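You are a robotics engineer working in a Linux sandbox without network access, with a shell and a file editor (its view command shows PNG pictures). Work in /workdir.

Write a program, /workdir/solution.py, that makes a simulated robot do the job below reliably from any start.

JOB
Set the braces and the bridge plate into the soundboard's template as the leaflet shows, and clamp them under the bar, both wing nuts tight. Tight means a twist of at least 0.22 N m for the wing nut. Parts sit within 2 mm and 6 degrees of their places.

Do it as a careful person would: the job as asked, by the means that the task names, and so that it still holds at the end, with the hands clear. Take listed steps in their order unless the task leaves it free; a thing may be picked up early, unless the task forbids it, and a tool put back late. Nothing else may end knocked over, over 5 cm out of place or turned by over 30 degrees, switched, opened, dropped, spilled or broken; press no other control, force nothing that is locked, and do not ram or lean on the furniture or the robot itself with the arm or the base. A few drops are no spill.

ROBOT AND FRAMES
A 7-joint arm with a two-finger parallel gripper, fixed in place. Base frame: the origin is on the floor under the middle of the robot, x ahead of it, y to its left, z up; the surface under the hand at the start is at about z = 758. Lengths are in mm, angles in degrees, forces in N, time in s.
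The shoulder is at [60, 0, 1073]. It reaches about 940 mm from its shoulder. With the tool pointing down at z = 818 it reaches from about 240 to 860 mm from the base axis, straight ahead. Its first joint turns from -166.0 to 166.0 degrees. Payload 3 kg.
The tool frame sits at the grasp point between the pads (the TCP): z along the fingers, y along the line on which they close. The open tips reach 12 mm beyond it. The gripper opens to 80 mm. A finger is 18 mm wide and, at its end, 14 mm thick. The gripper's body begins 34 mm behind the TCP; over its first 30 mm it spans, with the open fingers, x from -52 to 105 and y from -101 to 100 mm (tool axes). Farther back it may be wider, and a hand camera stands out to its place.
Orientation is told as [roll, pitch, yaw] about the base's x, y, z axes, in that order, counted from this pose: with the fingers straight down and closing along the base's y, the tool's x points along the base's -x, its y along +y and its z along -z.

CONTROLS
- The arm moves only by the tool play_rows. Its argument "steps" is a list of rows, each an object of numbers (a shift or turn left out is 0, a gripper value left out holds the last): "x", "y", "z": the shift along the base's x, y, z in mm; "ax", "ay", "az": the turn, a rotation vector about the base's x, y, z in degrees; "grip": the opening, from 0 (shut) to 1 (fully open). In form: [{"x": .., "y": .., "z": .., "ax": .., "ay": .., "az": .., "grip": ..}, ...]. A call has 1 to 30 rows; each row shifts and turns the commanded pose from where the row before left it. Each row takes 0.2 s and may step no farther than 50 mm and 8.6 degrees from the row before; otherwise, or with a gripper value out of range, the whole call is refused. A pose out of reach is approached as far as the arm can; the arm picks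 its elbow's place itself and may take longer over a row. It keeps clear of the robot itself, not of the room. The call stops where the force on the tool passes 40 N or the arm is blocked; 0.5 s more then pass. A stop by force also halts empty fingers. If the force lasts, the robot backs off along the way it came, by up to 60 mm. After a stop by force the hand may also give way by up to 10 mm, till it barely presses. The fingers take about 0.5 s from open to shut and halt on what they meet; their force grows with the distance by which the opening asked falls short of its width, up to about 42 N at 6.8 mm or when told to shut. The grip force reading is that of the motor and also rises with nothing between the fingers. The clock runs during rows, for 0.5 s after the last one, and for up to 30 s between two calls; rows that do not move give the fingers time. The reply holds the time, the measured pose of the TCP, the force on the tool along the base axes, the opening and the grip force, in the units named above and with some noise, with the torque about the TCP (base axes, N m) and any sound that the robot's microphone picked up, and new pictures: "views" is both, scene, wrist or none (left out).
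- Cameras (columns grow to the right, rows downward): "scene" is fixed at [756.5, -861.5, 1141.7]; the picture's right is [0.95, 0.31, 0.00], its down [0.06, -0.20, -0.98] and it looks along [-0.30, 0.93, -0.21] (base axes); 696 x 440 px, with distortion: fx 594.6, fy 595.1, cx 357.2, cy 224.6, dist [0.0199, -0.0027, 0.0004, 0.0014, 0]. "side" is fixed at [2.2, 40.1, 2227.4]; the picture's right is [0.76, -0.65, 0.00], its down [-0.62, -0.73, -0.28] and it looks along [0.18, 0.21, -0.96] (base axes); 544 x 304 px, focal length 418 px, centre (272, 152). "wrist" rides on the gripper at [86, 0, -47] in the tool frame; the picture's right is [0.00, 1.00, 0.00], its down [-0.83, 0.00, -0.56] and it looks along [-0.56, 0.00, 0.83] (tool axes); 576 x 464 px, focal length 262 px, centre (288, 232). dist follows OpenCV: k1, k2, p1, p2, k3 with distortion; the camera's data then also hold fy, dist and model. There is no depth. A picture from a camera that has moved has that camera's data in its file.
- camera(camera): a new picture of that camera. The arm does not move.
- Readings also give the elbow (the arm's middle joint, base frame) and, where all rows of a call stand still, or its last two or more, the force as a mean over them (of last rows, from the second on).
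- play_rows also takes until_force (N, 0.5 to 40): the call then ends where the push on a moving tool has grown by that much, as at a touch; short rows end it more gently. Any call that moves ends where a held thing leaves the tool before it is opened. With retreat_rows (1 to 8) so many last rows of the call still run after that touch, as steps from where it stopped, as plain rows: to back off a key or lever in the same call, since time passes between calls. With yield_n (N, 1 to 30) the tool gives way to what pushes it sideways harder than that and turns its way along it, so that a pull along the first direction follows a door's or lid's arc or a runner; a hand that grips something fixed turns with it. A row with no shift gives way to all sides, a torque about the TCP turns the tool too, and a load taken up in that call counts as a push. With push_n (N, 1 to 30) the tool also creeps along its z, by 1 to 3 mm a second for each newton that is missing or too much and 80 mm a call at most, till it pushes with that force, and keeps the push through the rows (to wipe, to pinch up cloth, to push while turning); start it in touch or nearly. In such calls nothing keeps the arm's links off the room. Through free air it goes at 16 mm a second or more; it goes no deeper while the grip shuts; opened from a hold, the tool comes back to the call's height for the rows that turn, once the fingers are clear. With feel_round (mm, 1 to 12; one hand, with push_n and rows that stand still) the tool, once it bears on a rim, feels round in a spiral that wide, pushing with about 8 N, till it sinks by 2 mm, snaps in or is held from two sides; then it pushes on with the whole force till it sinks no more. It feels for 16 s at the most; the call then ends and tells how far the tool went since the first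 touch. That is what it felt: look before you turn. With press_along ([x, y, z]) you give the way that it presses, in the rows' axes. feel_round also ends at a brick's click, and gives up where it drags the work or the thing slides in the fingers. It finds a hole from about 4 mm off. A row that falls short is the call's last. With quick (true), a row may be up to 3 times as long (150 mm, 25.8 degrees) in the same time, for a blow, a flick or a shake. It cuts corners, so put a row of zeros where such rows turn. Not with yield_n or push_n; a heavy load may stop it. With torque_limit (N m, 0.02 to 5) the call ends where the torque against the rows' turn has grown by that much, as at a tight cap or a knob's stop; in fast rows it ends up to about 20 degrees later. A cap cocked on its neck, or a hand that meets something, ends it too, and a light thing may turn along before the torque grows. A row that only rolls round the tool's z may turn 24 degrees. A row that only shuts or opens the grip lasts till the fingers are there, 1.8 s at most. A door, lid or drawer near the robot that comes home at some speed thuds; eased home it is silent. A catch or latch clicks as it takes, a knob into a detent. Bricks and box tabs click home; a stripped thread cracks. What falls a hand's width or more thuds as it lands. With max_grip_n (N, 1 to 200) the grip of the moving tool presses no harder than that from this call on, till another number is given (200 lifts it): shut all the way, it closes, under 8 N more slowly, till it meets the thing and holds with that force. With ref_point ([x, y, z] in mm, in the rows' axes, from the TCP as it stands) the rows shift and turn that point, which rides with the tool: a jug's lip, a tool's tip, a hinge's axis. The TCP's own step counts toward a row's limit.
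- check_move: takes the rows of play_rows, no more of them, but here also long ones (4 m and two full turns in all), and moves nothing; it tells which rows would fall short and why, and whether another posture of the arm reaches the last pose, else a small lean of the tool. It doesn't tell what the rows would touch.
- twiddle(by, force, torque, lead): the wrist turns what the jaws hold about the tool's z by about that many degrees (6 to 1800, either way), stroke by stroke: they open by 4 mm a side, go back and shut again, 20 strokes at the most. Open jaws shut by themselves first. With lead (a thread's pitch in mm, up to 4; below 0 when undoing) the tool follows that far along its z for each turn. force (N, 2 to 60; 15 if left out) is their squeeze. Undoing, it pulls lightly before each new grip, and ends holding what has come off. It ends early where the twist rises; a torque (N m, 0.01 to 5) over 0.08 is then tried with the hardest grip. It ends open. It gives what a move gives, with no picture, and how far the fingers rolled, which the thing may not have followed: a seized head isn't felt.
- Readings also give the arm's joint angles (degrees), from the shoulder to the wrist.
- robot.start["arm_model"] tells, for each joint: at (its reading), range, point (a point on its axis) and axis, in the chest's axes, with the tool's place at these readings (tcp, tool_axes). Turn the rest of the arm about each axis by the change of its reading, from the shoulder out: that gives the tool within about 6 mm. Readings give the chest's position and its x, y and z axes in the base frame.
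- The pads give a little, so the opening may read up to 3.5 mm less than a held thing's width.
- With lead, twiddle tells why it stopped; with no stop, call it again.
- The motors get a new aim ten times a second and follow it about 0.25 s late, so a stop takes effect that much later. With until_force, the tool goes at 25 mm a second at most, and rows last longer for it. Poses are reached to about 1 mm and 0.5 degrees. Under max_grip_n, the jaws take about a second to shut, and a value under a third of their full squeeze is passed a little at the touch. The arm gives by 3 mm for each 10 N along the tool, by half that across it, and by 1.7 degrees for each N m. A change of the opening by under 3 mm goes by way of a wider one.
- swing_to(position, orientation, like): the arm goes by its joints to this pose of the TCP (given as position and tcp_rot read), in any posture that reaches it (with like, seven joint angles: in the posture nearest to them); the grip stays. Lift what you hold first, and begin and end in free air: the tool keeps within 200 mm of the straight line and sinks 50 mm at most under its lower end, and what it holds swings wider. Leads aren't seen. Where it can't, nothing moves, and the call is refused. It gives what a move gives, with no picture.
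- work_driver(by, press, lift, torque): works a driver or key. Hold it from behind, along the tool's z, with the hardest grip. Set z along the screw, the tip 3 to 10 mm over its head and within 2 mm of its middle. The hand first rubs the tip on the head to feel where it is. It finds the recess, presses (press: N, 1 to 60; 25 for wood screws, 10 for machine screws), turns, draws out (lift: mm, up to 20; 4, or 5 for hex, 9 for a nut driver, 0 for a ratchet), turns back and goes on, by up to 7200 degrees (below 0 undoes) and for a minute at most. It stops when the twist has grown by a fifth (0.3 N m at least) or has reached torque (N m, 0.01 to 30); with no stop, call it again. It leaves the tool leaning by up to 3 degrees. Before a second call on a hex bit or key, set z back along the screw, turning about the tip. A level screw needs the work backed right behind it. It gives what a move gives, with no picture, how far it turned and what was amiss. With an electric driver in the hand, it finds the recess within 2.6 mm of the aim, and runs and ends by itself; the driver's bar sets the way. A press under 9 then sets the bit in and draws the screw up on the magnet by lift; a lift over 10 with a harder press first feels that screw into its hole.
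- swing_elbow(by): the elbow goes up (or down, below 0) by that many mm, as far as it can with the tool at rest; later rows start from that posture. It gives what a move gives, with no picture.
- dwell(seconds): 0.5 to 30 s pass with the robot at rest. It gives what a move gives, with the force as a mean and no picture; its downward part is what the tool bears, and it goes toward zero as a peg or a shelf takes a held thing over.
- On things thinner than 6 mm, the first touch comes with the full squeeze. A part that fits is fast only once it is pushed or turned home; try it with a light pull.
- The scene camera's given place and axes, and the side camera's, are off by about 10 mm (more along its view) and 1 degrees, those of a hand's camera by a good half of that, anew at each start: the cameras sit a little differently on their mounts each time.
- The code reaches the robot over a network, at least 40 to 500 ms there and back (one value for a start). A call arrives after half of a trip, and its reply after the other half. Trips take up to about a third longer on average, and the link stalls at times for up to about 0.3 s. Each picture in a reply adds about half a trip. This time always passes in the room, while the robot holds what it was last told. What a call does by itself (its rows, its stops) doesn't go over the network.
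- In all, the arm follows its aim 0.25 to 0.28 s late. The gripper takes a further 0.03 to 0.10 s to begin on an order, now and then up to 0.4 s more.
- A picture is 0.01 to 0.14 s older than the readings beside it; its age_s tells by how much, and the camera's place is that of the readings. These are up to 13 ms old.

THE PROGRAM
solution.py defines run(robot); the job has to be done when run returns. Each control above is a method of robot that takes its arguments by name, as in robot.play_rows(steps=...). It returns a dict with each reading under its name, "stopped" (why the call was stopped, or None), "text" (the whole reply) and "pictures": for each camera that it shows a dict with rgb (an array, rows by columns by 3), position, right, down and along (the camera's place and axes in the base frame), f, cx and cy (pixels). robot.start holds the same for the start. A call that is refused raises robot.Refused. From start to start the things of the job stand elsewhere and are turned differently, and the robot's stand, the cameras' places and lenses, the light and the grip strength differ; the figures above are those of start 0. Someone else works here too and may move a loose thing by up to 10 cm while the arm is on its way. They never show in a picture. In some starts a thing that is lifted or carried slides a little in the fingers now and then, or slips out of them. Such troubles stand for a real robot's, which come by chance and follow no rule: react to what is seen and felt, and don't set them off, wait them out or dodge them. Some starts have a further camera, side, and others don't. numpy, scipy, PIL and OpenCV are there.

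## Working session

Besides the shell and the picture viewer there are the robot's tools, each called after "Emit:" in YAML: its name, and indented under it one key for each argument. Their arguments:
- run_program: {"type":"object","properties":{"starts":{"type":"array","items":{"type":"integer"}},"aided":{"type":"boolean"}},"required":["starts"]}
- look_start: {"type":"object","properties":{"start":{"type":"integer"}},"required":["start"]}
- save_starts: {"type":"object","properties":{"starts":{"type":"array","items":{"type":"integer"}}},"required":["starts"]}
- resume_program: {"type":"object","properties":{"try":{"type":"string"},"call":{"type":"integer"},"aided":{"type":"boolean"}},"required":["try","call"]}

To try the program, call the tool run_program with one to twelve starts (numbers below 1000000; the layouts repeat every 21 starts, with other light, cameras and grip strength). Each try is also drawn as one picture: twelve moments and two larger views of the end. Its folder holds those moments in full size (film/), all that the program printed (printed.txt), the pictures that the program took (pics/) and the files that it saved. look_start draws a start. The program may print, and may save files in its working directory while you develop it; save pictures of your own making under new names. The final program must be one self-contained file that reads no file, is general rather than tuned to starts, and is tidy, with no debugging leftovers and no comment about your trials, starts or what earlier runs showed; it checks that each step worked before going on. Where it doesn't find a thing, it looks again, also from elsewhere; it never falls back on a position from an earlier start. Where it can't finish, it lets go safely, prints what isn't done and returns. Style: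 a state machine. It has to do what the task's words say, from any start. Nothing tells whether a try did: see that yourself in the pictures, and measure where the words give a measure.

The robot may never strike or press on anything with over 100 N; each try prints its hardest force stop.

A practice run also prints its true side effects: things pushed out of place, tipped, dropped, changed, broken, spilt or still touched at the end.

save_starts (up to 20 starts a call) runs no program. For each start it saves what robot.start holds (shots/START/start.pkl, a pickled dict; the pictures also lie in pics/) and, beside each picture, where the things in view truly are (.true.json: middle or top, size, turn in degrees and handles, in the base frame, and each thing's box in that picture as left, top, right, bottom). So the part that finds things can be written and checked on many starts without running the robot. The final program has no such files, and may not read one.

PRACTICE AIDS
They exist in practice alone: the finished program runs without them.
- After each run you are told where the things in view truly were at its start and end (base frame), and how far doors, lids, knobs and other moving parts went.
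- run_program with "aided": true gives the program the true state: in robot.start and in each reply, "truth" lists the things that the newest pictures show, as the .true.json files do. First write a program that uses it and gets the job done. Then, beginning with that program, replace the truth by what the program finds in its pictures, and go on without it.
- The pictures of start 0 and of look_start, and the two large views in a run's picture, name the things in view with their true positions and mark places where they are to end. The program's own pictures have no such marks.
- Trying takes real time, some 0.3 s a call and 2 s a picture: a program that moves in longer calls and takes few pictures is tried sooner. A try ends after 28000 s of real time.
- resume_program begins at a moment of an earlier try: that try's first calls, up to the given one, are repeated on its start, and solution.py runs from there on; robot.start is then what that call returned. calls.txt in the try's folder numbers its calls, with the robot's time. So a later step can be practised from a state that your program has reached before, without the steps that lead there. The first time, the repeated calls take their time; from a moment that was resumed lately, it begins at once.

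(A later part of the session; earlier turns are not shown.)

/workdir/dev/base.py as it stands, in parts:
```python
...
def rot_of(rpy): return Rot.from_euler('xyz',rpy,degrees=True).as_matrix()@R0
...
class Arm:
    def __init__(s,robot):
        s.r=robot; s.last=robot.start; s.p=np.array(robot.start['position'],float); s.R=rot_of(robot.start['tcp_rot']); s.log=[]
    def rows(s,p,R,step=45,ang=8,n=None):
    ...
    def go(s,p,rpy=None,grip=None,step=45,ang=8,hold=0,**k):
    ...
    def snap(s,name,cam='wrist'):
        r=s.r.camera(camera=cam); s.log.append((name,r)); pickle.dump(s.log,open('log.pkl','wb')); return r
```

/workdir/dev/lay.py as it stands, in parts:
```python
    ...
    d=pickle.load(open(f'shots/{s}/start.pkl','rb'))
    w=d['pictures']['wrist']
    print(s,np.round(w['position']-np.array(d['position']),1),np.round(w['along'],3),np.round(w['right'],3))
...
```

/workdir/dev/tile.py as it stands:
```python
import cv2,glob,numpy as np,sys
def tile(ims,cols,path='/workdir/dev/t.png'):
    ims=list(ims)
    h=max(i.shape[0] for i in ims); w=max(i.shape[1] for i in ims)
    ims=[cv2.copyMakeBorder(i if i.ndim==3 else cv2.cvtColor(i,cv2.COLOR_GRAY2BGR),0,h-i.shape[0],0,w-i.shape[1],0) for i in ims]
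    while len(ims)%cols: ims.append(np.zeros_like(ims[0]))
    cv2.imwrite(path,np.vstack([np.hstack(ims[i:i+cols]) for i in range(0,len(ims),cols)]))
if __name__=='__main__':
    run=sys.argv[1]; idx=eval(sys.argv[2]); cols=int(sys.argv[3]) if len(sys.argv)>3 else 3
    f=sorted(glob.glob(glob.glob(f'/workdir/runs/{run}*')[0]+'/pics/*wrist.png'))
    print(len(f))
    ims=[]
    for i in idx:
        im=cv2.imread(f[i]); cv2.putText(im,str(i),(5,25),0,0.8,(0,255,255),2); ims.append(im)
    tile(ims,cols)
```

View /workdir/dev/t.png

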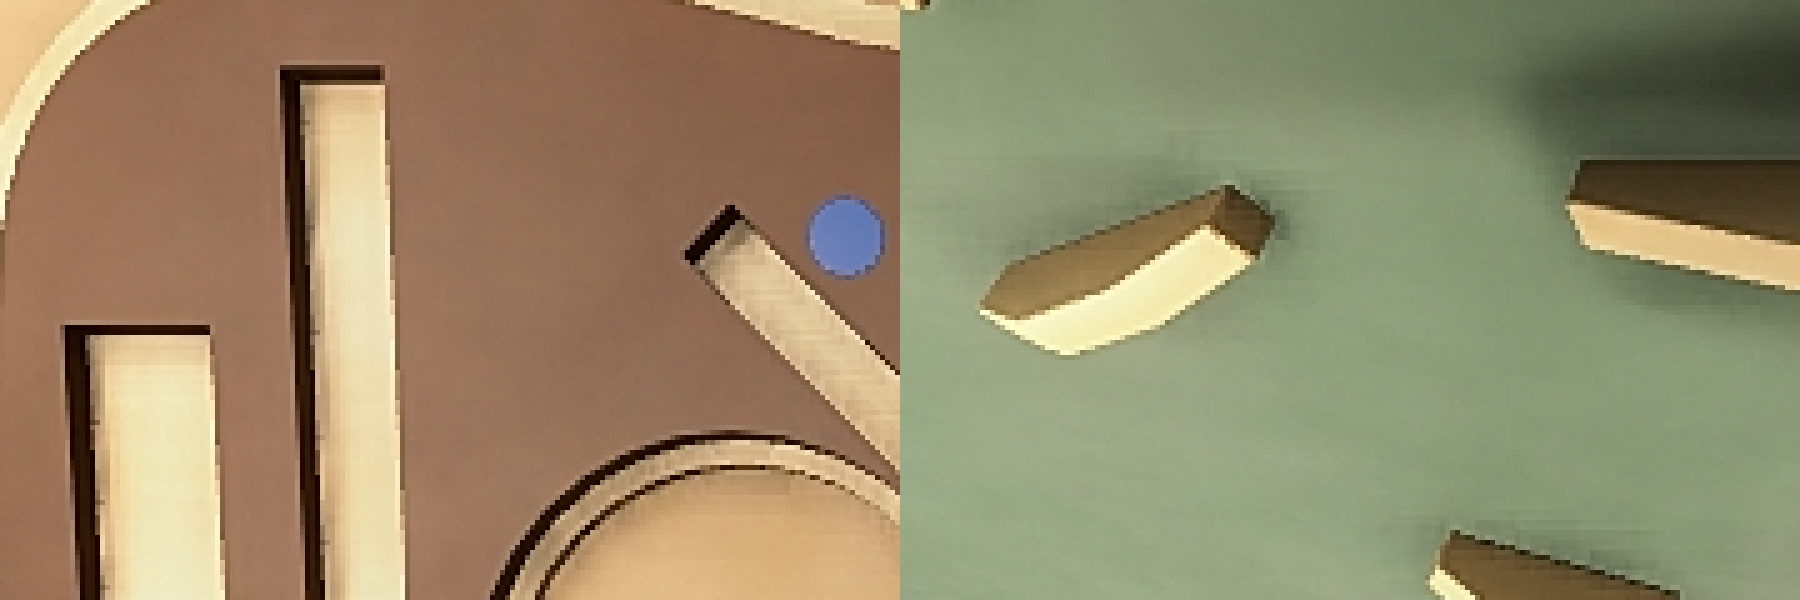

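```bash
cd /workdir; cat > dev/a.py <<'E'
import sys; sys.path.insert(0,'dev')
from base import *
from tile import tile
from scipy.optimize import least_squares
L=pickle.load(open('runs/006_start8/log.pkl','rb'))
np.set_printoptions(precision=2,suppress=True,linewidth=150)
V=[L[i][1]['pictures']['wrist'] for i in range(1,len(L),2)]
def cam(v,h):
    Rn=np.c_[v['right'],v['down'],v['along']]; Rn=Rot.from_matrix(Rn).as_matrix()
    return Rn@Rot.from_rotvec(h[3:6],degrees=True).as_matrix(), v['position']+Rn@h[:3]
def proj(v,h,P):
    R,p=cam(v,h); q=(np.atleast_2d(P)-p)@R
    return q[:,:2]/q[:,2:]*v['f']+[v['cx']-.5,v['cy']-.5]
def back(v,h,uv,z):
    R,p=cam(v,h); d=R@np.r_[(np.array(uv)-[v['cx']-.5,v['cy']-.5])/v['f'],1]; return p+d*(z-p[2])/d[2]
h=np.zeros(6)
P=[back(V[0],h,(252,256),762),back(V[0],h,(252,160),762)]
obs=[]
for i in range(9):
    lab=cv2.cvtColor(V[i]['rgb'],cv2.COLOR_RGB2LAB).astype(float)
    for k in range(2):
        u=proj(V[i],h,P[k])[0]
        s=(lab[...,1]-150) if k==0 else (128-lab[...,2])
        x,y=map(int,u); w=s[y-20:y+21,x-20:x+21]; w=np.clip(w-w.max()*.3,0,w.max()*.4)
        yy,xx=np.mgrid[y-20:y+21,x-20:x+21]
        obs.append((i,k,np.array([(w*xx).sum(),(w*yy).sum()])/w.sum()))
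def res(x): return np.concatenate([proj(V[i],x[:6],x[6+3*k:9+3*k])[0]-u for i,k,u in obs])
s=least_squares(res,np.r_[h,P[0],P[1]]); print(s.x, res(s.x).std())
h=s.x[:6]; red,blue=s.x[6:9],s.x[9:12]
Y=(red-blue); Y[2]=0; Y/=np.linalg.norm(Y); X=np.array([Y[1],-Y[0],0]); print(np.degrees(np.arctan2(X[1],X[0])),np.linalg.norm(red-blue))
O=(red+blue)/2
pickle.dump((h,O,X,Y),open('dev/init.pkl','wb'))
sc=3.2
gx,gy=np.meshgrid(np.arange(-310,190,1/sc),np.arange(160,-160,-1/sc))
W=O+gx[...,None]*X+gy[...,None]*Y
for n,i in (('t',0),):
    uv=proj(V[i],h,W.reshape(-1,3)).reshape(*gx.shape,2).astype('f4')
    im=cv2.remap(V[i]['rgb'][:,:,::-1],uv[...,0],uv[...,1],cv2.INTER_CUBIC)
    uv=proj(V[7],h,W.reshape(-1,3)).reshape(*gx.shape,2).astype('f4')
    im2=cv2.remap(V[7]['rgb'][:,:,::-1],uv[...,0],uv[...,1],cv2.INTER_CUBIC)
    m=(uv[...,0]>1)&(uv[...,0]<574)&(uv[...,1]>1)&(uv[...,1]<305)
    im[m]=im2[m]
    for x in range(-300,190,20):
        for y in range(-140,160,20):
            cv2.circle(im,(int((x+310)*sc),int((160-y)*sc)),1,(255,255,0),-1)
        cv2.putText(im,str(x),(int((x+310)*sc)-15,15),0,.45,(255,255,0),1)
    for y in range(-140,160,20): cv2.putText(im,str(y),(0,int((160-y)*sc)+4),0,.45,(255,255,0),1)
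    cv2.imwrite(f'dev/{n}.png',im)
E
python3 dev/a.py
```

```text
[  0.37   3.96   0.62  -0.05  -0.14  -0.34 442.01 455.89 764.78 357.96 371.72 764.85] 0.08021874238698533
-44.9577892144892 118.94669306490951
```

View /workdir/dev/t.png

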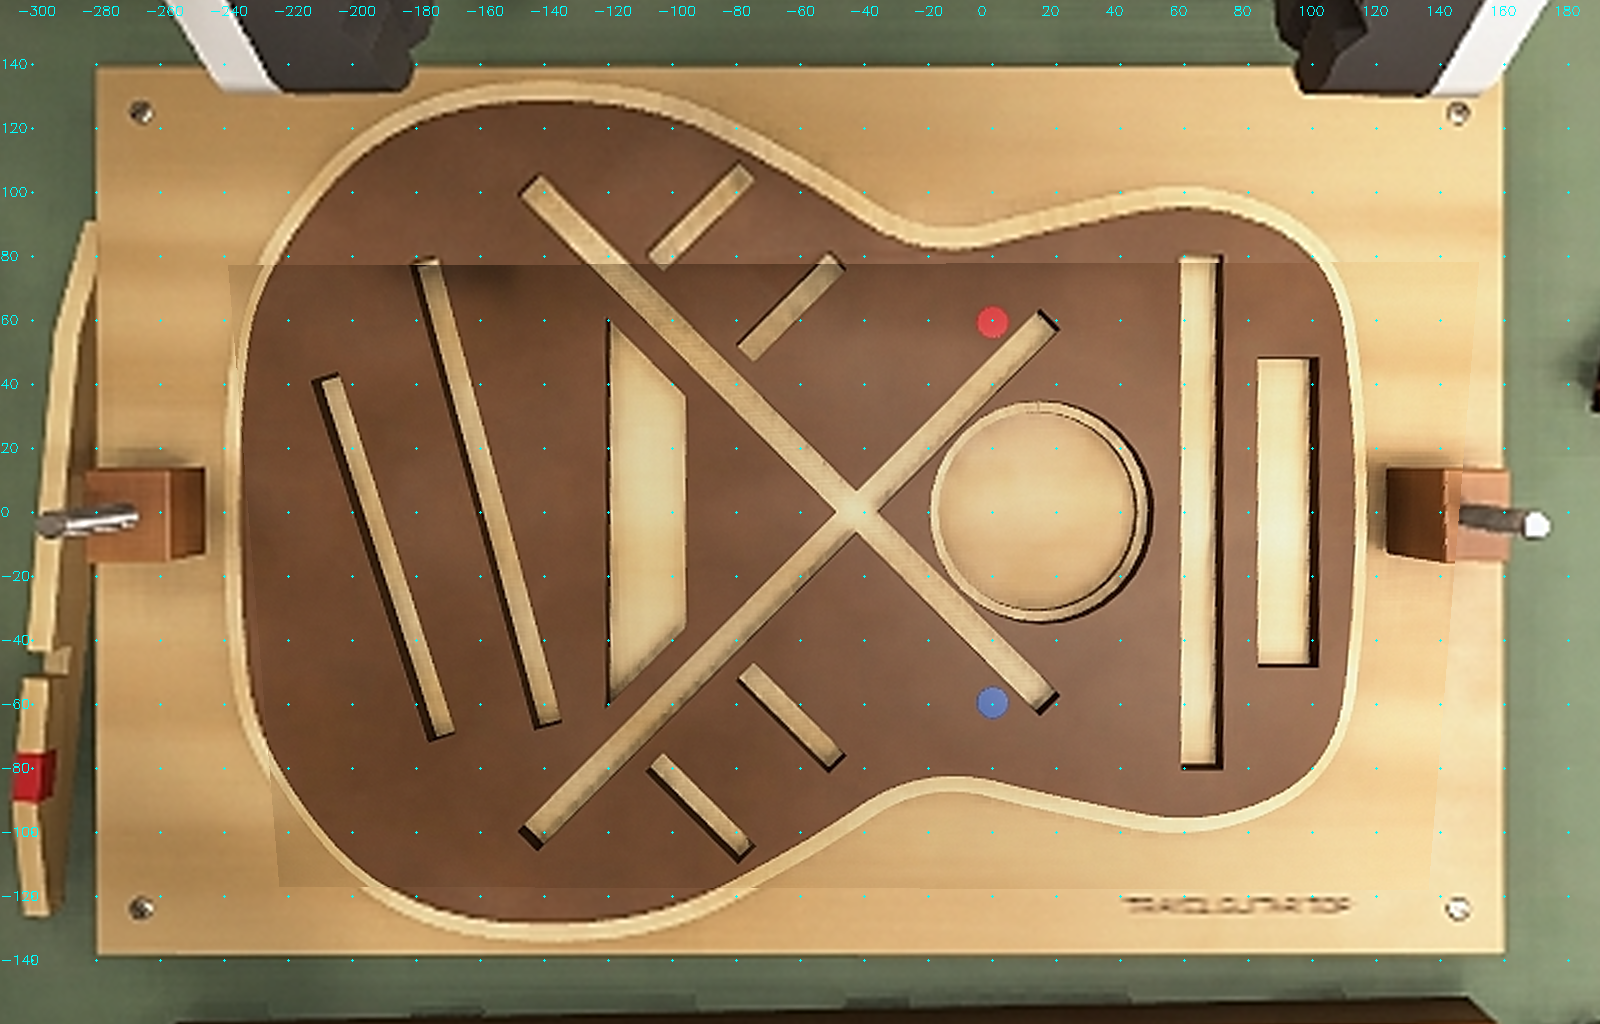

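```bash
cd /workdir; cat > dev/geo.py <<'E'
import sys; sys.path.insert(0,'/workdir/dev')
from base import *
from tile import tile
from scipy.optimize import least_squares
from scipy.ndimage import map_coordinates, gaussian_filter1d
np.set_printoptions(precision=2,suppress=True,linewidth=170)
def cam(v,h):
    Rn=Rot.from_matrix(np.c_[v['right'],v['down'],v['along']]).as_matrix()
    return Rn@Rot.from_rotvec(h[3:6],degrees=True).as_matrix(), v['position']+Rn@h[:3]
def proj(v,h,P):
    R,p=cam(v,h); q=(np.atleast_2d(P)-p)@R
    return q[:,:2]/q[:,2:]*v['f']+[v['cx']-.5,v['cy']-.5]
def back(v,h,uv,z):
    R,p=cam(v,h); d=R@np.r_[(np.array(uv)-[v['cx']-.5,v['cy']-.5])/v['f'],1]; return p+d*(z-p[2])/d[2]
def Rz(a): return Rot.from_euler('z',a,degrees=True).as_matrix()
E
cat > dev/a.py <<'E'
from geo import *
L=pickle.load(open('runs/006_start8/log.pkl','rb'))
V=[L[i][1]['pictures']['wrist'] for i in range(1,len(L),2)][:11]
h,O,X,Y=pickle.load(open('dev/init.pkl','rb'))
O=O-60*X
def r(a,b,w):
    a=np.array(a,float)+[60,0];b=np.array(b,float)+[60,0]; d=b-a
    return [*(a+b)/2,np.degrees(np.arctan2(d[1],d[0])),np.linalg.norm(d),w]
S=np.array([r((-145,102),(18,-60.5),9),r((-145,-102),(18,60.5),9),r((-178,79),(-138.5,-66.5),9),r((-208.5,42),(-172,-70),9),
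 r((-105,78),(-77,106),8),r((-77,50),(-48.5,78.5),8),r((-105,-78),(-77,-106),8),r((-77,-50),(-48.5,-78.5),8),r((65,-80.5),(65,80.5),13),r((92.5,-48.5),(92.5,48.5),19)])
T=np.array([-60.5,-35.5,60.5,36])
def polys(S,T):
    out=[]
    for cx,cy,a,l,w in S:
        out.append((np.array([[-l,-w],[l,-w],[l,w],[-l,w]])/2)@Rz(a)[:2,:2].T+[cx,cy])
    out.append(np.array([[T[0],-T[2]],[T[1],-T[3]],[T[1],T[3]],[T[0],T[2]]]))
    return np.array(out)
P=polys(S,T); samp=[]
for i in range(len(P)):
    for e in range(4):
        l=np.linalg.norm(P[i,(e+1)%4]-P[i,e]); m=2.5 if l<20 else 6
        for t in np.linspace(m/l,1-m/l,max(2,int(l/4))):
            q=P[i,e]*(1-t)+P[i,(e+1)%4]*t
            if np.hypot(q[0]-17.5,q[1])<13: continue
            samp.append((i,e,t))
si,se,st=[np.array(x) for x in zip(*samp)]
def pts(S,T):
    P=polys(S,T); a=P[si,se]; b=P[si,(se+1)%4]; d=b-a; d/=np.linalg.norm(d,axis=1,keepdims=True)
    return a+(b-a)*st[:,None],d
def unpack(x): return x[:6],x[6:10],x[10],x[11:13],x[13:17],x[17:].reshape(-1,5)
def world(q,z,b): return np.c_[q,z]@Rz(b[3]).T+b[:3]
x=np.r_[h,O,-44.96,4,0,0,T,S.ravel()]
for it,reach in enumerate((3,2,2)):
    h,b,dep,bias,T,S=unpack(x); q,d=pts(S,T); nin=np.c_[-d[:,1],d[:,0]]; obs=[]
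    for v in V:
        R,p=cam(v,h); pc=(p-b[:3])@Rz(b[3]); face=((pc[:2]-q)*nin).sum(1)>0
        W=world(q,-dep*face,b); u=proj(v,h,W); t=proj(v,h,world(q+d*.1,-dep*face,b))-u; t/=np.linalg.norm(t,axis=1,keepdims=True)
        n=np.c_[-t[:,1],t[:,0]]; ui=proj(v,h,world(q+nin*.1,-dep*face,b))-u; n*=np.sign((n*ui).sum(1))[:,None]
        g=cv2.cvtColor(v['rgb'],cv2.COLOR_RGB2GRAY).astype('f4'); s=np.arange(-reach-2,reach+2.01,.25)
        pr=np.mean([map_coordinates(g,(u[:,None]+n[:,None]*s[:,None]+t[:,None]*k)[...,::-1].transpose(2,0,1),order=1) for k in(-1,0,1)],0)
        gr=gaussian_filter1d(pr,2.5,axis=1,order=1); k=gr[:,8:-8].argmax(1)+8; ii=np.arange(len(k))
        a_,b_,c_=gr[ii,k-1],gr[ii,k],gr[ii,k+1]; off=s[k]+.25*np.clip(.5*(a_-c_)/(a_-2*b_+c_-1e-9),-1,1)
        ok=(b_>6)&(u[:,0]>5)&(u[:,0]<570)&(u[:,1]>5)&(u[:,1]<305)&(np.abs(off)<reach-.3)
        obs.append((v,ok,face[ok],n[ok],(u+n*off[:,None])[ok]))
    def res(x):
        h,b,dep,bias,T,S=unpack(x); q,d=pts(S,T)
        o=[((proj(v,h,world(q[ok],-dep*f,b))-u)*n).sum(1)+bias[f*1] for v,ok,f,n,u in obs]
        return np.r_[np.concatenate(o),10*(T[0]+T[1]+96),10*(S[0,1]+S[1,1]),10*(S[0,2]+S[1,2])]
    s=least_squares(res,x,loss='cauchy',f_scale=.2); x=s.x
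    print(np.median(np.abs(res(x))),len(res(x)))
for a in unpack(x): print(a)
pickle.dump(unpack(x),open('dev/ba8.pkl','wb'))
E
python3 dev/a.py
```

```text
0.09397115495394838 5467
0.09512080891933412 5448
0.09523249113136245 5448
[ 0.24  4.07  0.56 -0.04 -0.11 -0.28]
[357.19 456.71 764.58 -45.02]
3.3918737486351267
[-0.08  0.1 ]
[-60.55 -35.45  61.33  36.15]
[[  -3.21   21.23  -45.    231.14    9.03]
 [  -3.11  -21.24   45.01  231.2     8.95]
 [ -98.07    5.99  -74.98  151.16    9.  ]
 [-130.06  -14.11  -71.97  119.08    8.97]
 [ -30.65   92.67   44.92   41.08    8.02]
 [  -2.47   64.37   44.98   41.03    7.97]
 [ -30.75  -92.78  -44.97   40.97    8.01]
 [  -2.44  -64.49  -44.97   40.91    7.93]
 [ 126.14   -0.17   90.02  160.65   12.92]
 [ 153.2    -0.01   89.98   97.17   18.95]]
```

```bash
cd /workdir
cat dev/base.py > solution.py; cat >> solution.py <<'E'
np.set_printoptions(precision=2,suppress=True,linewidth=170)
def rep(a,tag):
    r=a.last; R=rot_of(r['tcp_rot'])
    print(tag,'t',r['clock'],'cmd',a.p,'err',np.array(r['position'])-a.p,Rot.from_matrix(R@a.R.T).as_rotvec(degrees=True),'F',r['contact_force'],r.get('mean force'),'gap',r['finger_gap'],r['grip_force'],r['stopped'])
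def run(robot):
    a=Arm(robot); t0=time.time()
    a.go([564,168,850],[0,0,-45]); rep(a,'arr')
    for i in range(3): a.go(a.p); rep(a,'hold')
    for d in [(0.3,0,0)]*4+[(-0.3,0,0)]*4+[(0,0.3,0)]*3+[(0,-0.3,0)]*3+[(0,0,-5)]*3+[(0,0,5)]*2:
        a.go(a.p+d); rep(a,str(d))
    for k in (0.2,0.4,0.6,0.4,0.2,0): a.go(a.p,[0,0,-45+k]); rep(a,'yaw')
    print(time.time()-t0)
    a.go([564,168,800],[0,0,-45],grip=0.3,hold=2); rep(a,'above'); a.snap('above')
    a.go([564,168,755],[0,0,-45],step=10,hold=2); rep(a,'down'); a.snap('down')
    a.go(a.p,grip=0,hold=3); rep(a,'shut'); print(a.last['text']); a.snap('shut')
    a.go(a.p+[0,0,50],step=15,hold=2); rep(a,'lift'); a.snap('lift')
    a.go(a.p+[0,0,-47],step=15,hold=2); rep(a,'low')
    a.go(a.p+[0,0,-8],step=1,until_force=3); rep(a,'touch'); print(a.last['text'])
    a.go(a.p,hold=2); rep(a,'hold')
    a.go(a.p,grip=0.3,hold=2); rep(a,'open')
    a.go(a.p+[0,0,40],step=15); a.go(a.p+[40,40,0],grip=0,hold=3); rep(a,'x'); a.snap('closed')
    a.go([a.p[0],a.p[1],760],hold=2); rep(a,'low')
    a.go(a.p+[0,0,-14],step=1,until_force=3); rep(a,'touch')
    for i in range(3): a.go(a.p+[0,0,-1],hold=3); rep(a,'press')
    a.snap('touch')
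    a.go(a.p+[0,0,60],step=15)
    print(time.time()-t0)
E
```

```text
(no output)
```

Emit:
run_program:
  starts: [8]
  aided: true

```text
start 8: the program ran to its end; ended at 57 s after 51 calls; force stops 0; side effects: none; picture: runs/007_start8/film.png
truly, at the start (base frame, mm): red-marked cross brace middle [172.0, 613.0, 748.0], turned -140.0 degrees; blue-marked cross brace middle [135.0, 646.0, 748.0], turned 39.0 degrees; wide shoulder brace middle [158.0, 801.0, 748.0], turned -164.0 degrees; long tone bar middle [20.0, 741.0, 748.0], turned 102.0 degrees; short tone bar middle [564.0, 168.0, 748.0], turned 135.0 degrees; finger brace middle [698.0, 172.0, 746.0], turned -79.0 degrees; finger brace middle [714.0, 383.0, 746.0], turned -115.0 degrees; finger brace middle [656.0, 92.0, 746.0], turned -23.0 degrees; finger brace middle [524.0, 103.0, 746.0], turned -152.0 degrees; flat neck graft middle [581.0, 42.0, 744.0], turned 20.0 degrees; bridge plate middle [609.0, 260.0, 756.0], turned 34.0 degrees; clamp bar middle [233.0, 322.0, 749.0], turned -44.0 degrees; wing nut middle [786.0, 240.0, 750.0], turned 26.0 degrees; wing nut middle [418.0, 139.0, 750.0], turned 124.0 degrees; leaflet middle [574.0, 655.0, 873.0], turned -55.0 degrees; bridge plate rest middle [609.0, 260.0, 747.0], turned -56.0 degrees
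truly, at the end (base frame, mm): red-marked cross brace middle [172.0, 613.0, 748.0], turned -140.0 degrees; blue-marked cross brace middle [135.0, 646.0, 748.0], turned 39.0 degrees; wide shoulder brace middle [158.0, 801.0, 748.0], turned -164.0 degrees; long tone bar middle [20.0, 741.0, 748.0], turned 102.0 degrees; short tone bar middle [565.0, 167.0, 748.0], turned 135.0 degrees; finger brace middle [698.0, 172.0, 746.0], turned -79.0 degrees; finger brace middle [714.0, 383.0, 746.0], turned -115.0 degrees; finger brace middle [656.0, 92.0, 746.0], turned -23.0 degrees; finger brace middle [524.0, 103.0, 746.0], turned -152.0 degrees; flat neck graft middle [581.0, 42.0, 744.0], turned 20.0 degrees; bridge plate middle [609.0, 260.0, 756.0], turned 34.0 degrees; clamp bar middle [233.0, 322.0, 749.0], turned -44.0 degrees; wing nut middle [786.0, 240.0, 750.0], turned 26.0 degrees; wing nut middle [418.0, 139.0, 750.0], turned 124.0 degrees; bridge plate rest middle [609.0, 260.0, 747.0], turned -56.0 degrees; tailpiece cap nut middle [750.0, 21.0, 746.0], turned -45.0 degrees
07  0.07  0.  ] F [0.0, 0.0, -0.4] [0.01, -0.01, -0.09] gap 7.5 32.9 None
low t 38.8 cmd [564. 168. 758.] err [ 0.  -0.4  0.8] [-0.07  0.07  0.  ] F [-0.5, 0.4, -0.9] [-0.31, -0.12, -0.44] gap 7.5 33.4 None
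STOP stopped in row 4: the force on the tool changed by as much as was asked; the commanded pose now lies on the row's line, as far along as the tool got
touch t 40.3 cmd [564.3 167.9 755.7] err [0. 0. 0.] [0. 0. 0.] F [-0.1, -0.4, 0.5] None gap 7.5 33.0 stopped in row 4: the force on the tool changed by as much as was asked; the commanded pose now lies on the row's line, as far along as the tool got
clock: 40.3
position: [564.3, 167.9, 755.7]
tcp_rot: [-0.1, 0.0, -45.0]
contact_force: [-0.1, -0.4, 0.5]
torque: [0.02, -0.03, -0.01]
finger_gap: 7.5
grip_force: 33.0
joint angles: [31.5, 32.8, -11.0, 128.0, 16.9, 20.6, 51.4]
elbow: [268.6, 110.4, 1295.4]
joints allow a turn about the tool's z of: [100.0, -310.0]
chest position: [-0.2, -0.0, 1072.8]
chest axes: [[1.0, 0.0, 0.0], [0.0, 1.0, 0.0], [0.0, 0.0, 1.0]]
stopped in row 4: the force on the tool changed by as much as was asked; the commanded pose now lies on the row's line, as far along as the tool got
hold t 41.6 cmd [564.3 167.9 755.7] err [0.  0.  0.1] [0. 0. 0.] F [-1.1, 0.3, 0.4] [-0.19, 0.02, 0.09] gap 7.5 33.4 None
open t 43.1 cmd [564.3 167.9 755.7] err [0.  0.  0.1] [0. 0. 0.] F [0.6, -0.1, -0.6] [-0.11, -0.02, 0.14] gap 24.5 0.2 None
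x t 46.1 cmd [604.3 207.9 795.7] err [-0.9  0.8  0. ] [0. 0. 0.] F [-0.3, 0.4, 0.8] [0.2, 0.13, -0.06] gap 0.1 24.2 None
low t 47.8 cmd [604.3 207.9 760. ] err [-1.6  0.4  0.9] [0. 0. 0.] F [0.4, 0.3, 0.2] [0.06, -0.12, -1.0] gap 0.1 24.2 None
STOP stopped in row 10: the force on the tool changed by as much as was asked; the commanded pose now lies on the row's line, as far along as the tool got
touch t 50.5 cmd [603.5 208.3 752.3] err [0. 0. 0.] [0. 0. 0.] F [0.5, 0.0, -0.2] None gap 0.1 23.6 stopped in row 10: the force on the tool changed by as much as was asked; the commanded pose now lies on the row's line, as far along as the tool got
press t 52.0 cmd [603.5 208.3 751.3] err [ 0.  -0.1  0.9] [ 0.07 -0.07 -0.  ] F [-1.6, -1.1, 4.3] [-1.57, -1.12, 4.36] gap 0.1 23.9 None
press t 53.5 cmd [603.5 208.3 750.3] err [ 0.  -0.1  1.9] [ 0.07 -0.07 -0.  ] F [-2.1, -1.5, 3.8] [-1.95, -1.0, 4.74] gap 0.1 23.7 None
press t 55.0 cmd [603.5 208.3 749.3] err [ 0.  -0.1  2.9] [ 0.07 -0.07 -0.  ] F [-2.5, -0.3, 7.1] [-3.04, -1.03, 6.93] gap 0.1 23.9 None
25.760231494903564
```

```bash
cd /workdir; head -36 runs/007_start8/printed.txt | cut -c1-150; python3 dev/tile.py 007 "[1,2,3,4,5,6]"
```

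```text
arr t 3.2 cmd [564. 168. 850.] err [ 0.7 -1.5  1.5] [-0.07 -0.07 -0.1 ] F [-0.6, -0.1, 0.1] None gap 80.0 0.0 None
hold t 4.8 cmd [564. 168. 850.] err [ 0.7 -1.5  1.4] [-0.07 -0.07 -0.1 ] F [0.1, 0.2, -0.4] [0.12, 0.01, -0.02] gap 80.0 0.0 None
hold t 5.7 cmd [564. 168. 850.] err [ 0.7 -1.4  1.5] [-0.07 -0.07 -0.1 ] F [0.4, -0.3, 0.8] [0.19, 0.02, 0.29] gap 80.0 0.2 None
hold t 6.6 cmd [564. 168. 850.] err [ 0.7 -1.4  1.5] [-0.07 -0.07 -0.1 ] F [-0.5, -0.4, 0.3] [-0.04, 0.01, 0.14] gap 80.0 0.0 None
(0.3, 0, 0) t 7.5 cmd [564.3 168.  850. ] err [ 0.4 -0.2  1.3] [-0.07 -0.07 -0.1 ] F [0.3, 0.4, -0.5] None gap 80.0 0.1 None
(0.3, 0, 0) t 8.4 cmd [564.6 168.  850. ] err [ 0.2 -0.3  1.3] [-0.07 -0.07 -0.1 ] F [-0.9, -0.6, 0.2] None gap 80.0 0.0 None
(0.3, 0, 0) t 9.3 cmd [564.9 168.  850. ] err [-0.1 -0.3  1.3] [-0.07 -0.07 -0.1 ] F [-0.2, -0.4, 0.1] None gap 80.0 0.1 None
(0.3, 0, 0) t 10.2 cmd [565.2 168.  850. ] err [ 0.6 -0.4  0.4] [-0.07 -0.07 -0.1 ] F [-1.1, 1.3, 0.6] None gap 80.0 0.1 None
(-0.3, 0, 0) t 11.0 cmd [564.9 168.  850. ] err [0.3 0.4 1.1] [-0.07 -0.07 -0.1 ] F [0.6, 0.2, 0.4] None gap 80.0 0.1 None
(-0.3, 0, 0) t 11.9 cmd [564.6 168.  850. ] err [0.5 0.6 0.9] [-0.07 -0.07 -0.1 ] F [-0.5, -0.5, 0.4] None gap 80.0 0.1 None
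(-0.3, 0, 0) t 12.8 cmd [564.3 168.  850. ] err [ 0.1 -0.4  1. ] [-0.   -0.14 -0.1 ] F [0.3, -0.1, 0.0] None gap 80.0 0.0 None
(-0.3, 0, 0) t 13.7 cmd [564. 168. 850.] err [ 0.3 -0.4  0.8] [-0.07 -0.07 -0.1 ] F [-0.5, 0.5, 0.3] None gap 80.0 0.1 None
(0, 0.3, 0) t 14.6 cmd [564.  168.3 850. ] err [0.1 0.4 0.8] [-0.07 -0.07 -0.1 ] F [-0.4, 0.2, -0.7] None gap 80.0 0.1 None
(0, 0.3, 0) t 15.5 cmd [564.  168.6 850. ] err [ 0.1 -0.   0.8] [-0.07 -0.07 -0.1 ] F [0.7, 0.9, 0.7] None gap 80.0 0.0 None
(0, 0.3, 0) t 16.4 cmd [564.  168.9 850. ] err [ 0.1 -0.3  0.9] [-0.07 -0.07 -0.1 ] F [-0.3, 0.6, -0.5] None gap 80.0 0.1 None
(0, -0.3, 0) t 17.2 cmd [564.  168.6 850. ] err [ 0.1 -0.   0.9] [-0.07 -0.07 -0.1 ] F [0.1, -0.2, -1.0] None gap 80.0 0.1 None
(0, -0.3, 0) t 18.1 cmd [564.  168.3 850. ] err [0.1 0.3 0.8] [-0.07 -0.07 -0.1 ] F [-0.8, -0.2, -0.9] None gap 80.0 0.1 None
(0, -0.3, 0) t 19.0 cmd [564. 168. 850.] err [0.1 0.6 0.8] [-0.07 -0.07 -0.1 ] F [0.9, 0.4, -0.4] None gap 80.0 0.0 None
(0, 0, -5) t 19.9 cmd [564. 168. 845.] err [-0.9  0.3  0.5] [-0.07 -0.07 -0.2 ] F [0.2, -0.5, -0.7] None gap 80.0 0.1 None
(0, 0, -5) t 20.8 cmd [564. 168. 840.] err [-0.5 -1.   0.6] [-0.07 -0.07 -0.2 ] F [0.3, 0.6, -0.2] None gap 80.0 0.1 None
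(0, 0, -5) t 21.6 cmd [564. 168. 835.] err [-0.8 -0.2  0.1] [-0.07 -0.07 -0.2 ] F [-0.5, -0.2, -0.4] None gap 80.0 0.1 None
(0, 0, 5) t 22.5 cmd [564. 168. 840.] err [-1.9  0.   0.6] [-0.07 -0.07 -0.1 ] F [0.0, 0.3, 0.3] None gap 80.0 0.0 None
(0, 0, 5) t 23.4 cmd [564. 168. 845.] err [-0.6 -0.3  1.2] [-0.07 -0.07 -0.1 ] F [0.5, 0.7, 0.6] None gap 80.0 0.0 None
yaw t 24.3 cmd [564. 168. 845.] err [-0.8 -0.1  0.3] [-0.07 -0.07  0.1 ] F [-0.1, 0.6, -0.6] None gap 80.0 0.0 None
yaw t 25.2 cmd [564. 168. 845.] err [-0.6 -0.2  0.9] [-0.07 -0.07  0.  ] F [-0.1, -0.2, 0.8] None gap 80.0 0.0 None
yaw t 26.1 cmd [564. 168. 845.] err [-0.7 -0.2  0.9] [-0.07 -0.07 -0.2 ] F [0.0, -0.2, -0.4] None gap 80.0 0.1 None
yaw t 26.9 cmd [564. 168. 845.] err [-0.7 -0.2  0.9] [-0.07 -0.07  0.  ] F [-0.5, 0.5, 0.1] None gap 80.0 0.1 None
yaw t 27.8 cmd [564. 168. 845.] err [-0.7 -0.2  0.9] [-0.07 -0.07  0.2 ] F [-0.2, -0.5, 0.4] None gap 80.0 0.0 None
yaw t 28.7 cmd [564. 168. 845.] err [-0.7 -0.1 -0.4] [-0.07 -0.07 -0.1 ] F [0.4, -0.3, -0.2] None gap 80.0 0.0 None
10.657222509384155
above t 30.0 cmd [564. 168. 800.] err [ 0.1 -0.1  0.9] [-0.07  0.07  0.  ] F [0.5, 0.7, -0.8] [0.19, 0.01, -0.58] gap 23.7 0.1 None
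down t 32.4 cmd [564. 168. 755.] err [-0.1  0.1  0.3] [-0.07  0.07  0.  ] F [-0.5, -0.7, 0.5] [0.16, -0.05, -0.07] gap 23.7 0.1 None
shut t 34.4 cmd [564. 168. 755.] err [-0.1  0.1  0.4] [-0.07  0.07  0.  ] F [0.1, 0.2, 0.9] [0.07, -0.01, -0.04] gap 7.5 33.2 None
clock: 34.4
position: [563.9, 168.1, 755.4]
tcp_rot: [-0.1, 0.0, -45.0]
7
```

View /workdir/dev/t.png

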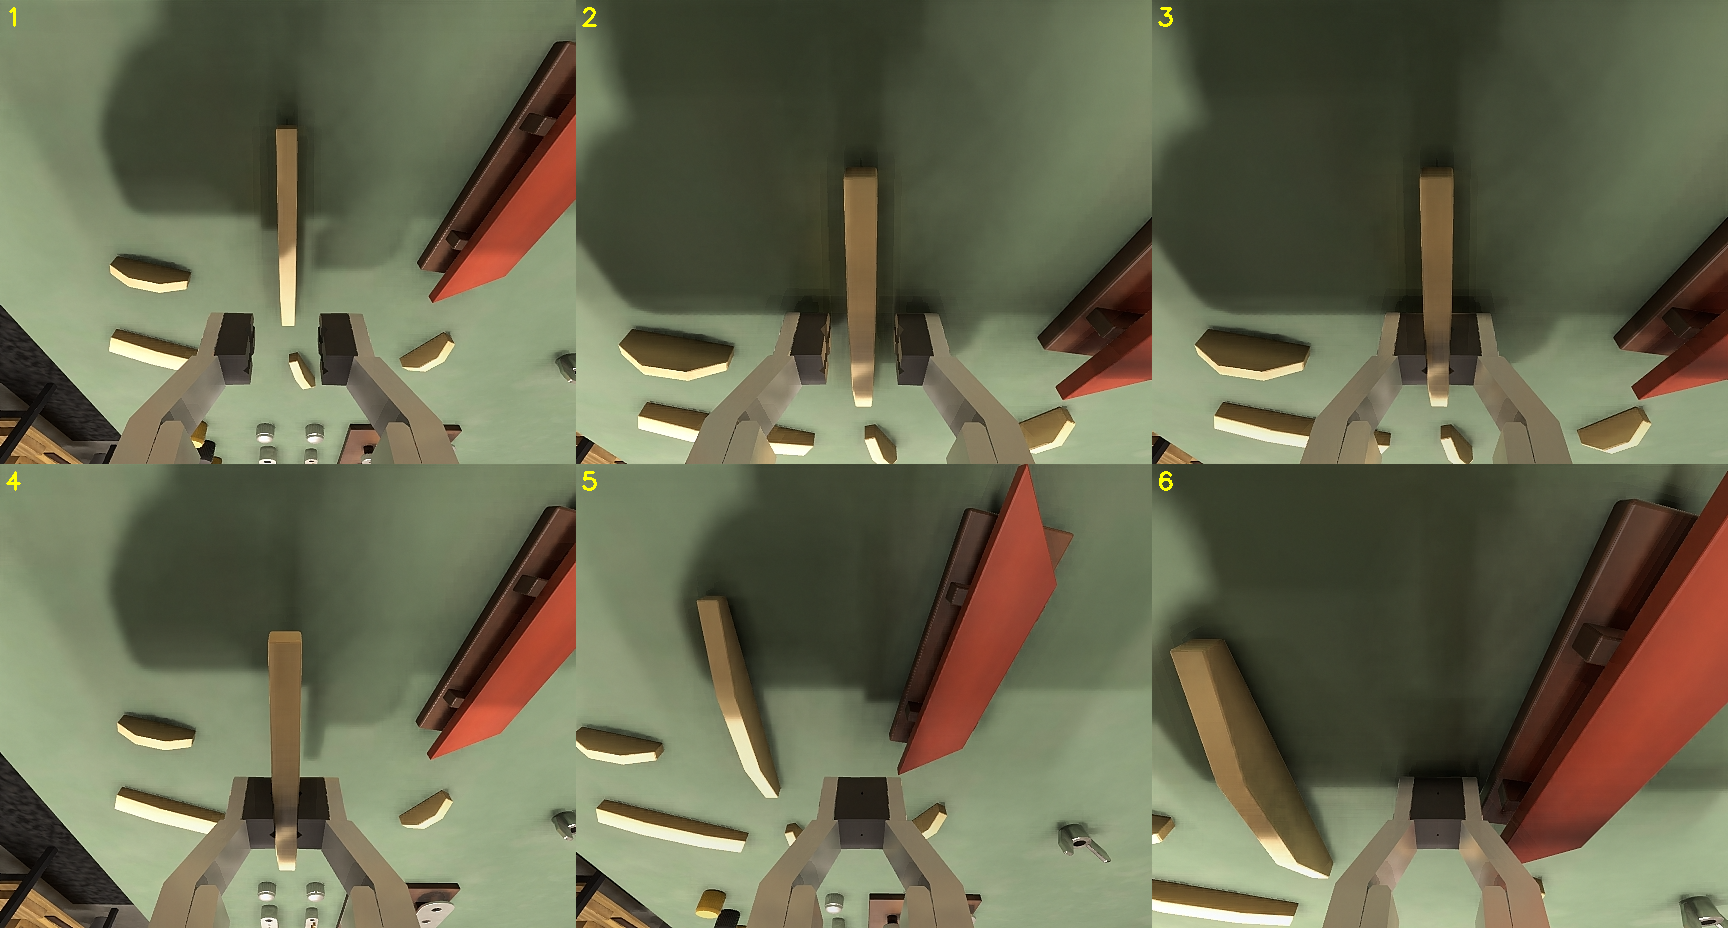

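```bash
cd /workdir
cat > dev/fitgeo.py <<'E'
from geo import *
L=pickle.load(open('runs/006_start8/log.pkl','rb'))
V=[L[i][1]['pictures']['wrist'] for i in range(1,len(L),2)]
h,B,*_=pickle.load(open('dev/ba8.pkl','rb'))
def prism(poly,ext):
    poly=np.array(poly,float); n=len(poly); v=np.r_[poly,poly+ext]; c=v.mean(0)
    faces=[list(range(n)),list(range(n,2*n))]+[[i,(i+1)%n,n+(i+1)%n,n+i] for i in range(n)]
    N=[]
    for f in faces:
        m=np.cross(v[f[1]]-v[f[0]],v[f[2]]-v[f[1]]); m/=np.linalg.norm(m); N.append(m*np.sign(m@(v[f].mean(0)-c)))
    E=[(i,(i+1)%n,0,2+i) for i in range(n)]+[(n+i,n+(i+1)%n,1,2+i) for i in range(n)]+[(i,n+i,2+i,2+(i-1)%n) for i in range(n)]
    return v,np.array(N),np.array(E)
def brace(L,W,H,h0,flat): return prism([(x,-W/2,z) for x,z in [(-L/2,0),(L/2,0),(L/2,h0),(flat/2,H),(-flat/2,H),(-L/2,h0)]],[0,W,0])
def box(L,W,H): return prism([(-L/2,-W/2,0),(L/2,-W/2,0),(L/2,W/2,0),(-L/2,W/2,0)],[0,0,H])
def fit(make,g,pose,views,name,sig=None,reaches=(4,2.5,2,2),hh=None):
    hh=h if hh is None else hh
    x0=x=np.r_[pose,g]; sig=np.array([9,9,.3,9]+(sig or [5]*len(g)))
    def W(x):
        v,N,E=make(*x[4:]); R=Rz(x[3]); return v@R.T+x[:3],N@R.T,E
    for reach in reaches:
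        v,N,E=W(x); obs=[]
        for vw in views:
            R,p=cam(vw,hh); U=proj(vw,hh,v); img=cv2.cvtColor(vw['rgb'].astype('f4')/255,cv2.COLOR_RGB2Lab)*[1,2,2]
            for i,j,a,b in E:
                fa,fb=N[a]@(p-v[i])>0,N[b]@(p-v[i])>0
                if not(fa or fb) or (fa and fb and N[a]@N[b]>.5): continue
                l=np.linalg.norm(U[j]-U[i])
                if l<7 or l>2000: continue
                ts=np.linspace(2.5/l,1-2.5/l,max(2,int(l/3))); u=proj(vw,hh,v[i]+(v[j]-v[i])*ts[:,None]); t=(U[j]-U[i])/l; n=np.array([-t[1],t[0]])
                s=np.arange(-reach-2,reach+2.01,.25); q=(u[:,None]+n*s[:,None])[...,::-1].transpose(2,0,1)
                gr=np.linalg.norm([gaussian_filter1d(map_coordinates(img[...,c],q,order=1),2.5,axis=1,order=1) for c in range(3)],axis=0)
                k=(gr*np.exp(-.5*(s/reach)**2))[:,8:-8].argmax(1)+8; ii=np.arange(len(k))
                ok=(gr[ii,k]>1)&(u[:,0]>5)&(u[:,0]<570)&(u[:,1]>5)&((u[:,1]<305)|((abs(u[:,0]-288)<90)&(u[:,1]<450)))&(abs(s[k])<reach)
                if ok.any(): obs.append((vw,i,j,ts[ok],n,(u+n*s[k][:,None])[ok]))
        def res(x):
            v,_,_=W(x)
            return np.r_[np.concatenate([(proj(vw,hh,v[i]+(v[j]-v[i])*ts[:,None])-u)@n for vw,i,j,ts,n,u in obs]),(x-x0)/sig*.3]
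        x=least_squares(res,x,loss='cauchy',f_scale=.4).x
    print(name,x,np.median(abs(res(x))))
    v,N,E=W(x); vw=views[0]; U=proj(vw,hh,v); lo=np.clip(U.min(0)-10,0,None).astype(int); hi=(U.max(0)+10).astype(int)
    crop=vw['rgb'][lo[1]:hi[1],lo[0]:hi[0],::-1]; sc=min(600/crop.shape[1],300/crop.shape[0]); im=cv2.resize(crop,None,fx=sc,fy=sc,interpolation=cv2.INTER_CUBIC)
    R,p=cam(vw,hh)
    for i,j,a,b in E:
        if N[a]@(p-v[i])>0 or N[b]@(p-v[i])>0: cv2.line(im,*[tuple(((U[k]-lo+.5)*sc).astype(int)) for k in(i,j)],(255,0,255),1)
    ims.append(im); return x
ims=[]
if __name__=='__main__':
    fit(brace,[118,8,16,8,40],[564.3,168,740,135],[V[14],V[13],V[12],V[17]],'short')
    fit(brace,[40,7,13,8,16],[698,172,740,-79],[V[15],V[14],V[12],V[11],V[16]],'finger')
    fit(brace,[96,18,9,6,40],[581,42,740,20],[V[16],V[17]],'graft')
    fit(brace,[160,12,16,8,80],[158,801,740,-164],[V[21],V[20],V[19]],'shoulder')
    fit(brace,[150,8,16,8,50],[20,741,740,102],[V[19],V[9]],'long')
    fit(brace,[230,8,16,8,130],[135,646,740,39],[V[19],V[20],V[6]],'blue')
    fit(lambda a,b,c,d:prism([(-a/2,-b/2,0),(a/2,-c/2,0),(a/2,c/2,0),(-a/2,b/2,0)],[0,0,d]),[24,120,72,5],[609,260,754,34],[V[13],V[12],V[11],V[14]],'plate')
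    fit(box,[434,28,18],[233,322,740,-44],[V[0],V[1],V[2],V[3],V[17],V[18]],'bar')
    fit(box,[450,284,18],[B[0],B[1],740,B[3]],V[:11],'board')
    for sg in(1,-1):
        c=B[:3]+Rz(B[3])@[200*sg,0,0]
        x=fit(box,[28,28,19],[c[0],c[1],758,B[3]],[V[10],V[8],V[0],V[1],V[2]] if sg>0 else [V[19],V[9],V[6],V[20],V[0],V[1]],'block')
        print((x[:3]-B[:3])@Rz(B[3]))
    tile(ims,3)
E
python3 dev/fitgeo.py
```

```text
short [564.2  168.28 740.74 135.37 117.92   7.92  15.44   6.36  46.54] 0.015556344099207732
finger [698.01 172.03 740.59 -79.04  39.62   7.07  12.63   6.69  15.3 ] 0.2361547979585499
graft [580.61  42.23 740.81  19.58  95.99  17.74   8.48   6.42  39.69] 0.01293336251588633
shoulder [ 158.2   801.56  740.18 -164.24  160.91   12.14   15.01    6.07   84.78] 0.004558396977691867
long [ 19.63 742.39 739.75 101.75 149.81   8.06  15.44   6.37  73.62] 0.011313016359913585
blue [135.49 646.85 741.37  39.49 229.7    7.9   15.05   5.75 153.73] 0.23868272047643552
plate [609.35 260.46 754.77  33.96  24.21 120.46  72.04   4.4 ] 0.015478956405805395
bar [233.28 322.36 740.64 -43.86 433.75  27.46  17.18] 0.24688172569367484
board [357.15 456.46 756.92 -45.01 449.73 283.51   0.8 ] 0.24787478545162858
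block [500.28 313.57 758.35 -44.7   25.49  28.26  18.01] 0.24450400697200464
[202.39   0.04  -6.23]
block [215.57 598.29 758.87 -44.72  28.16  27.71  18.04] 0.24461281038339022
[-200.26   -0.12   -5.71]
```

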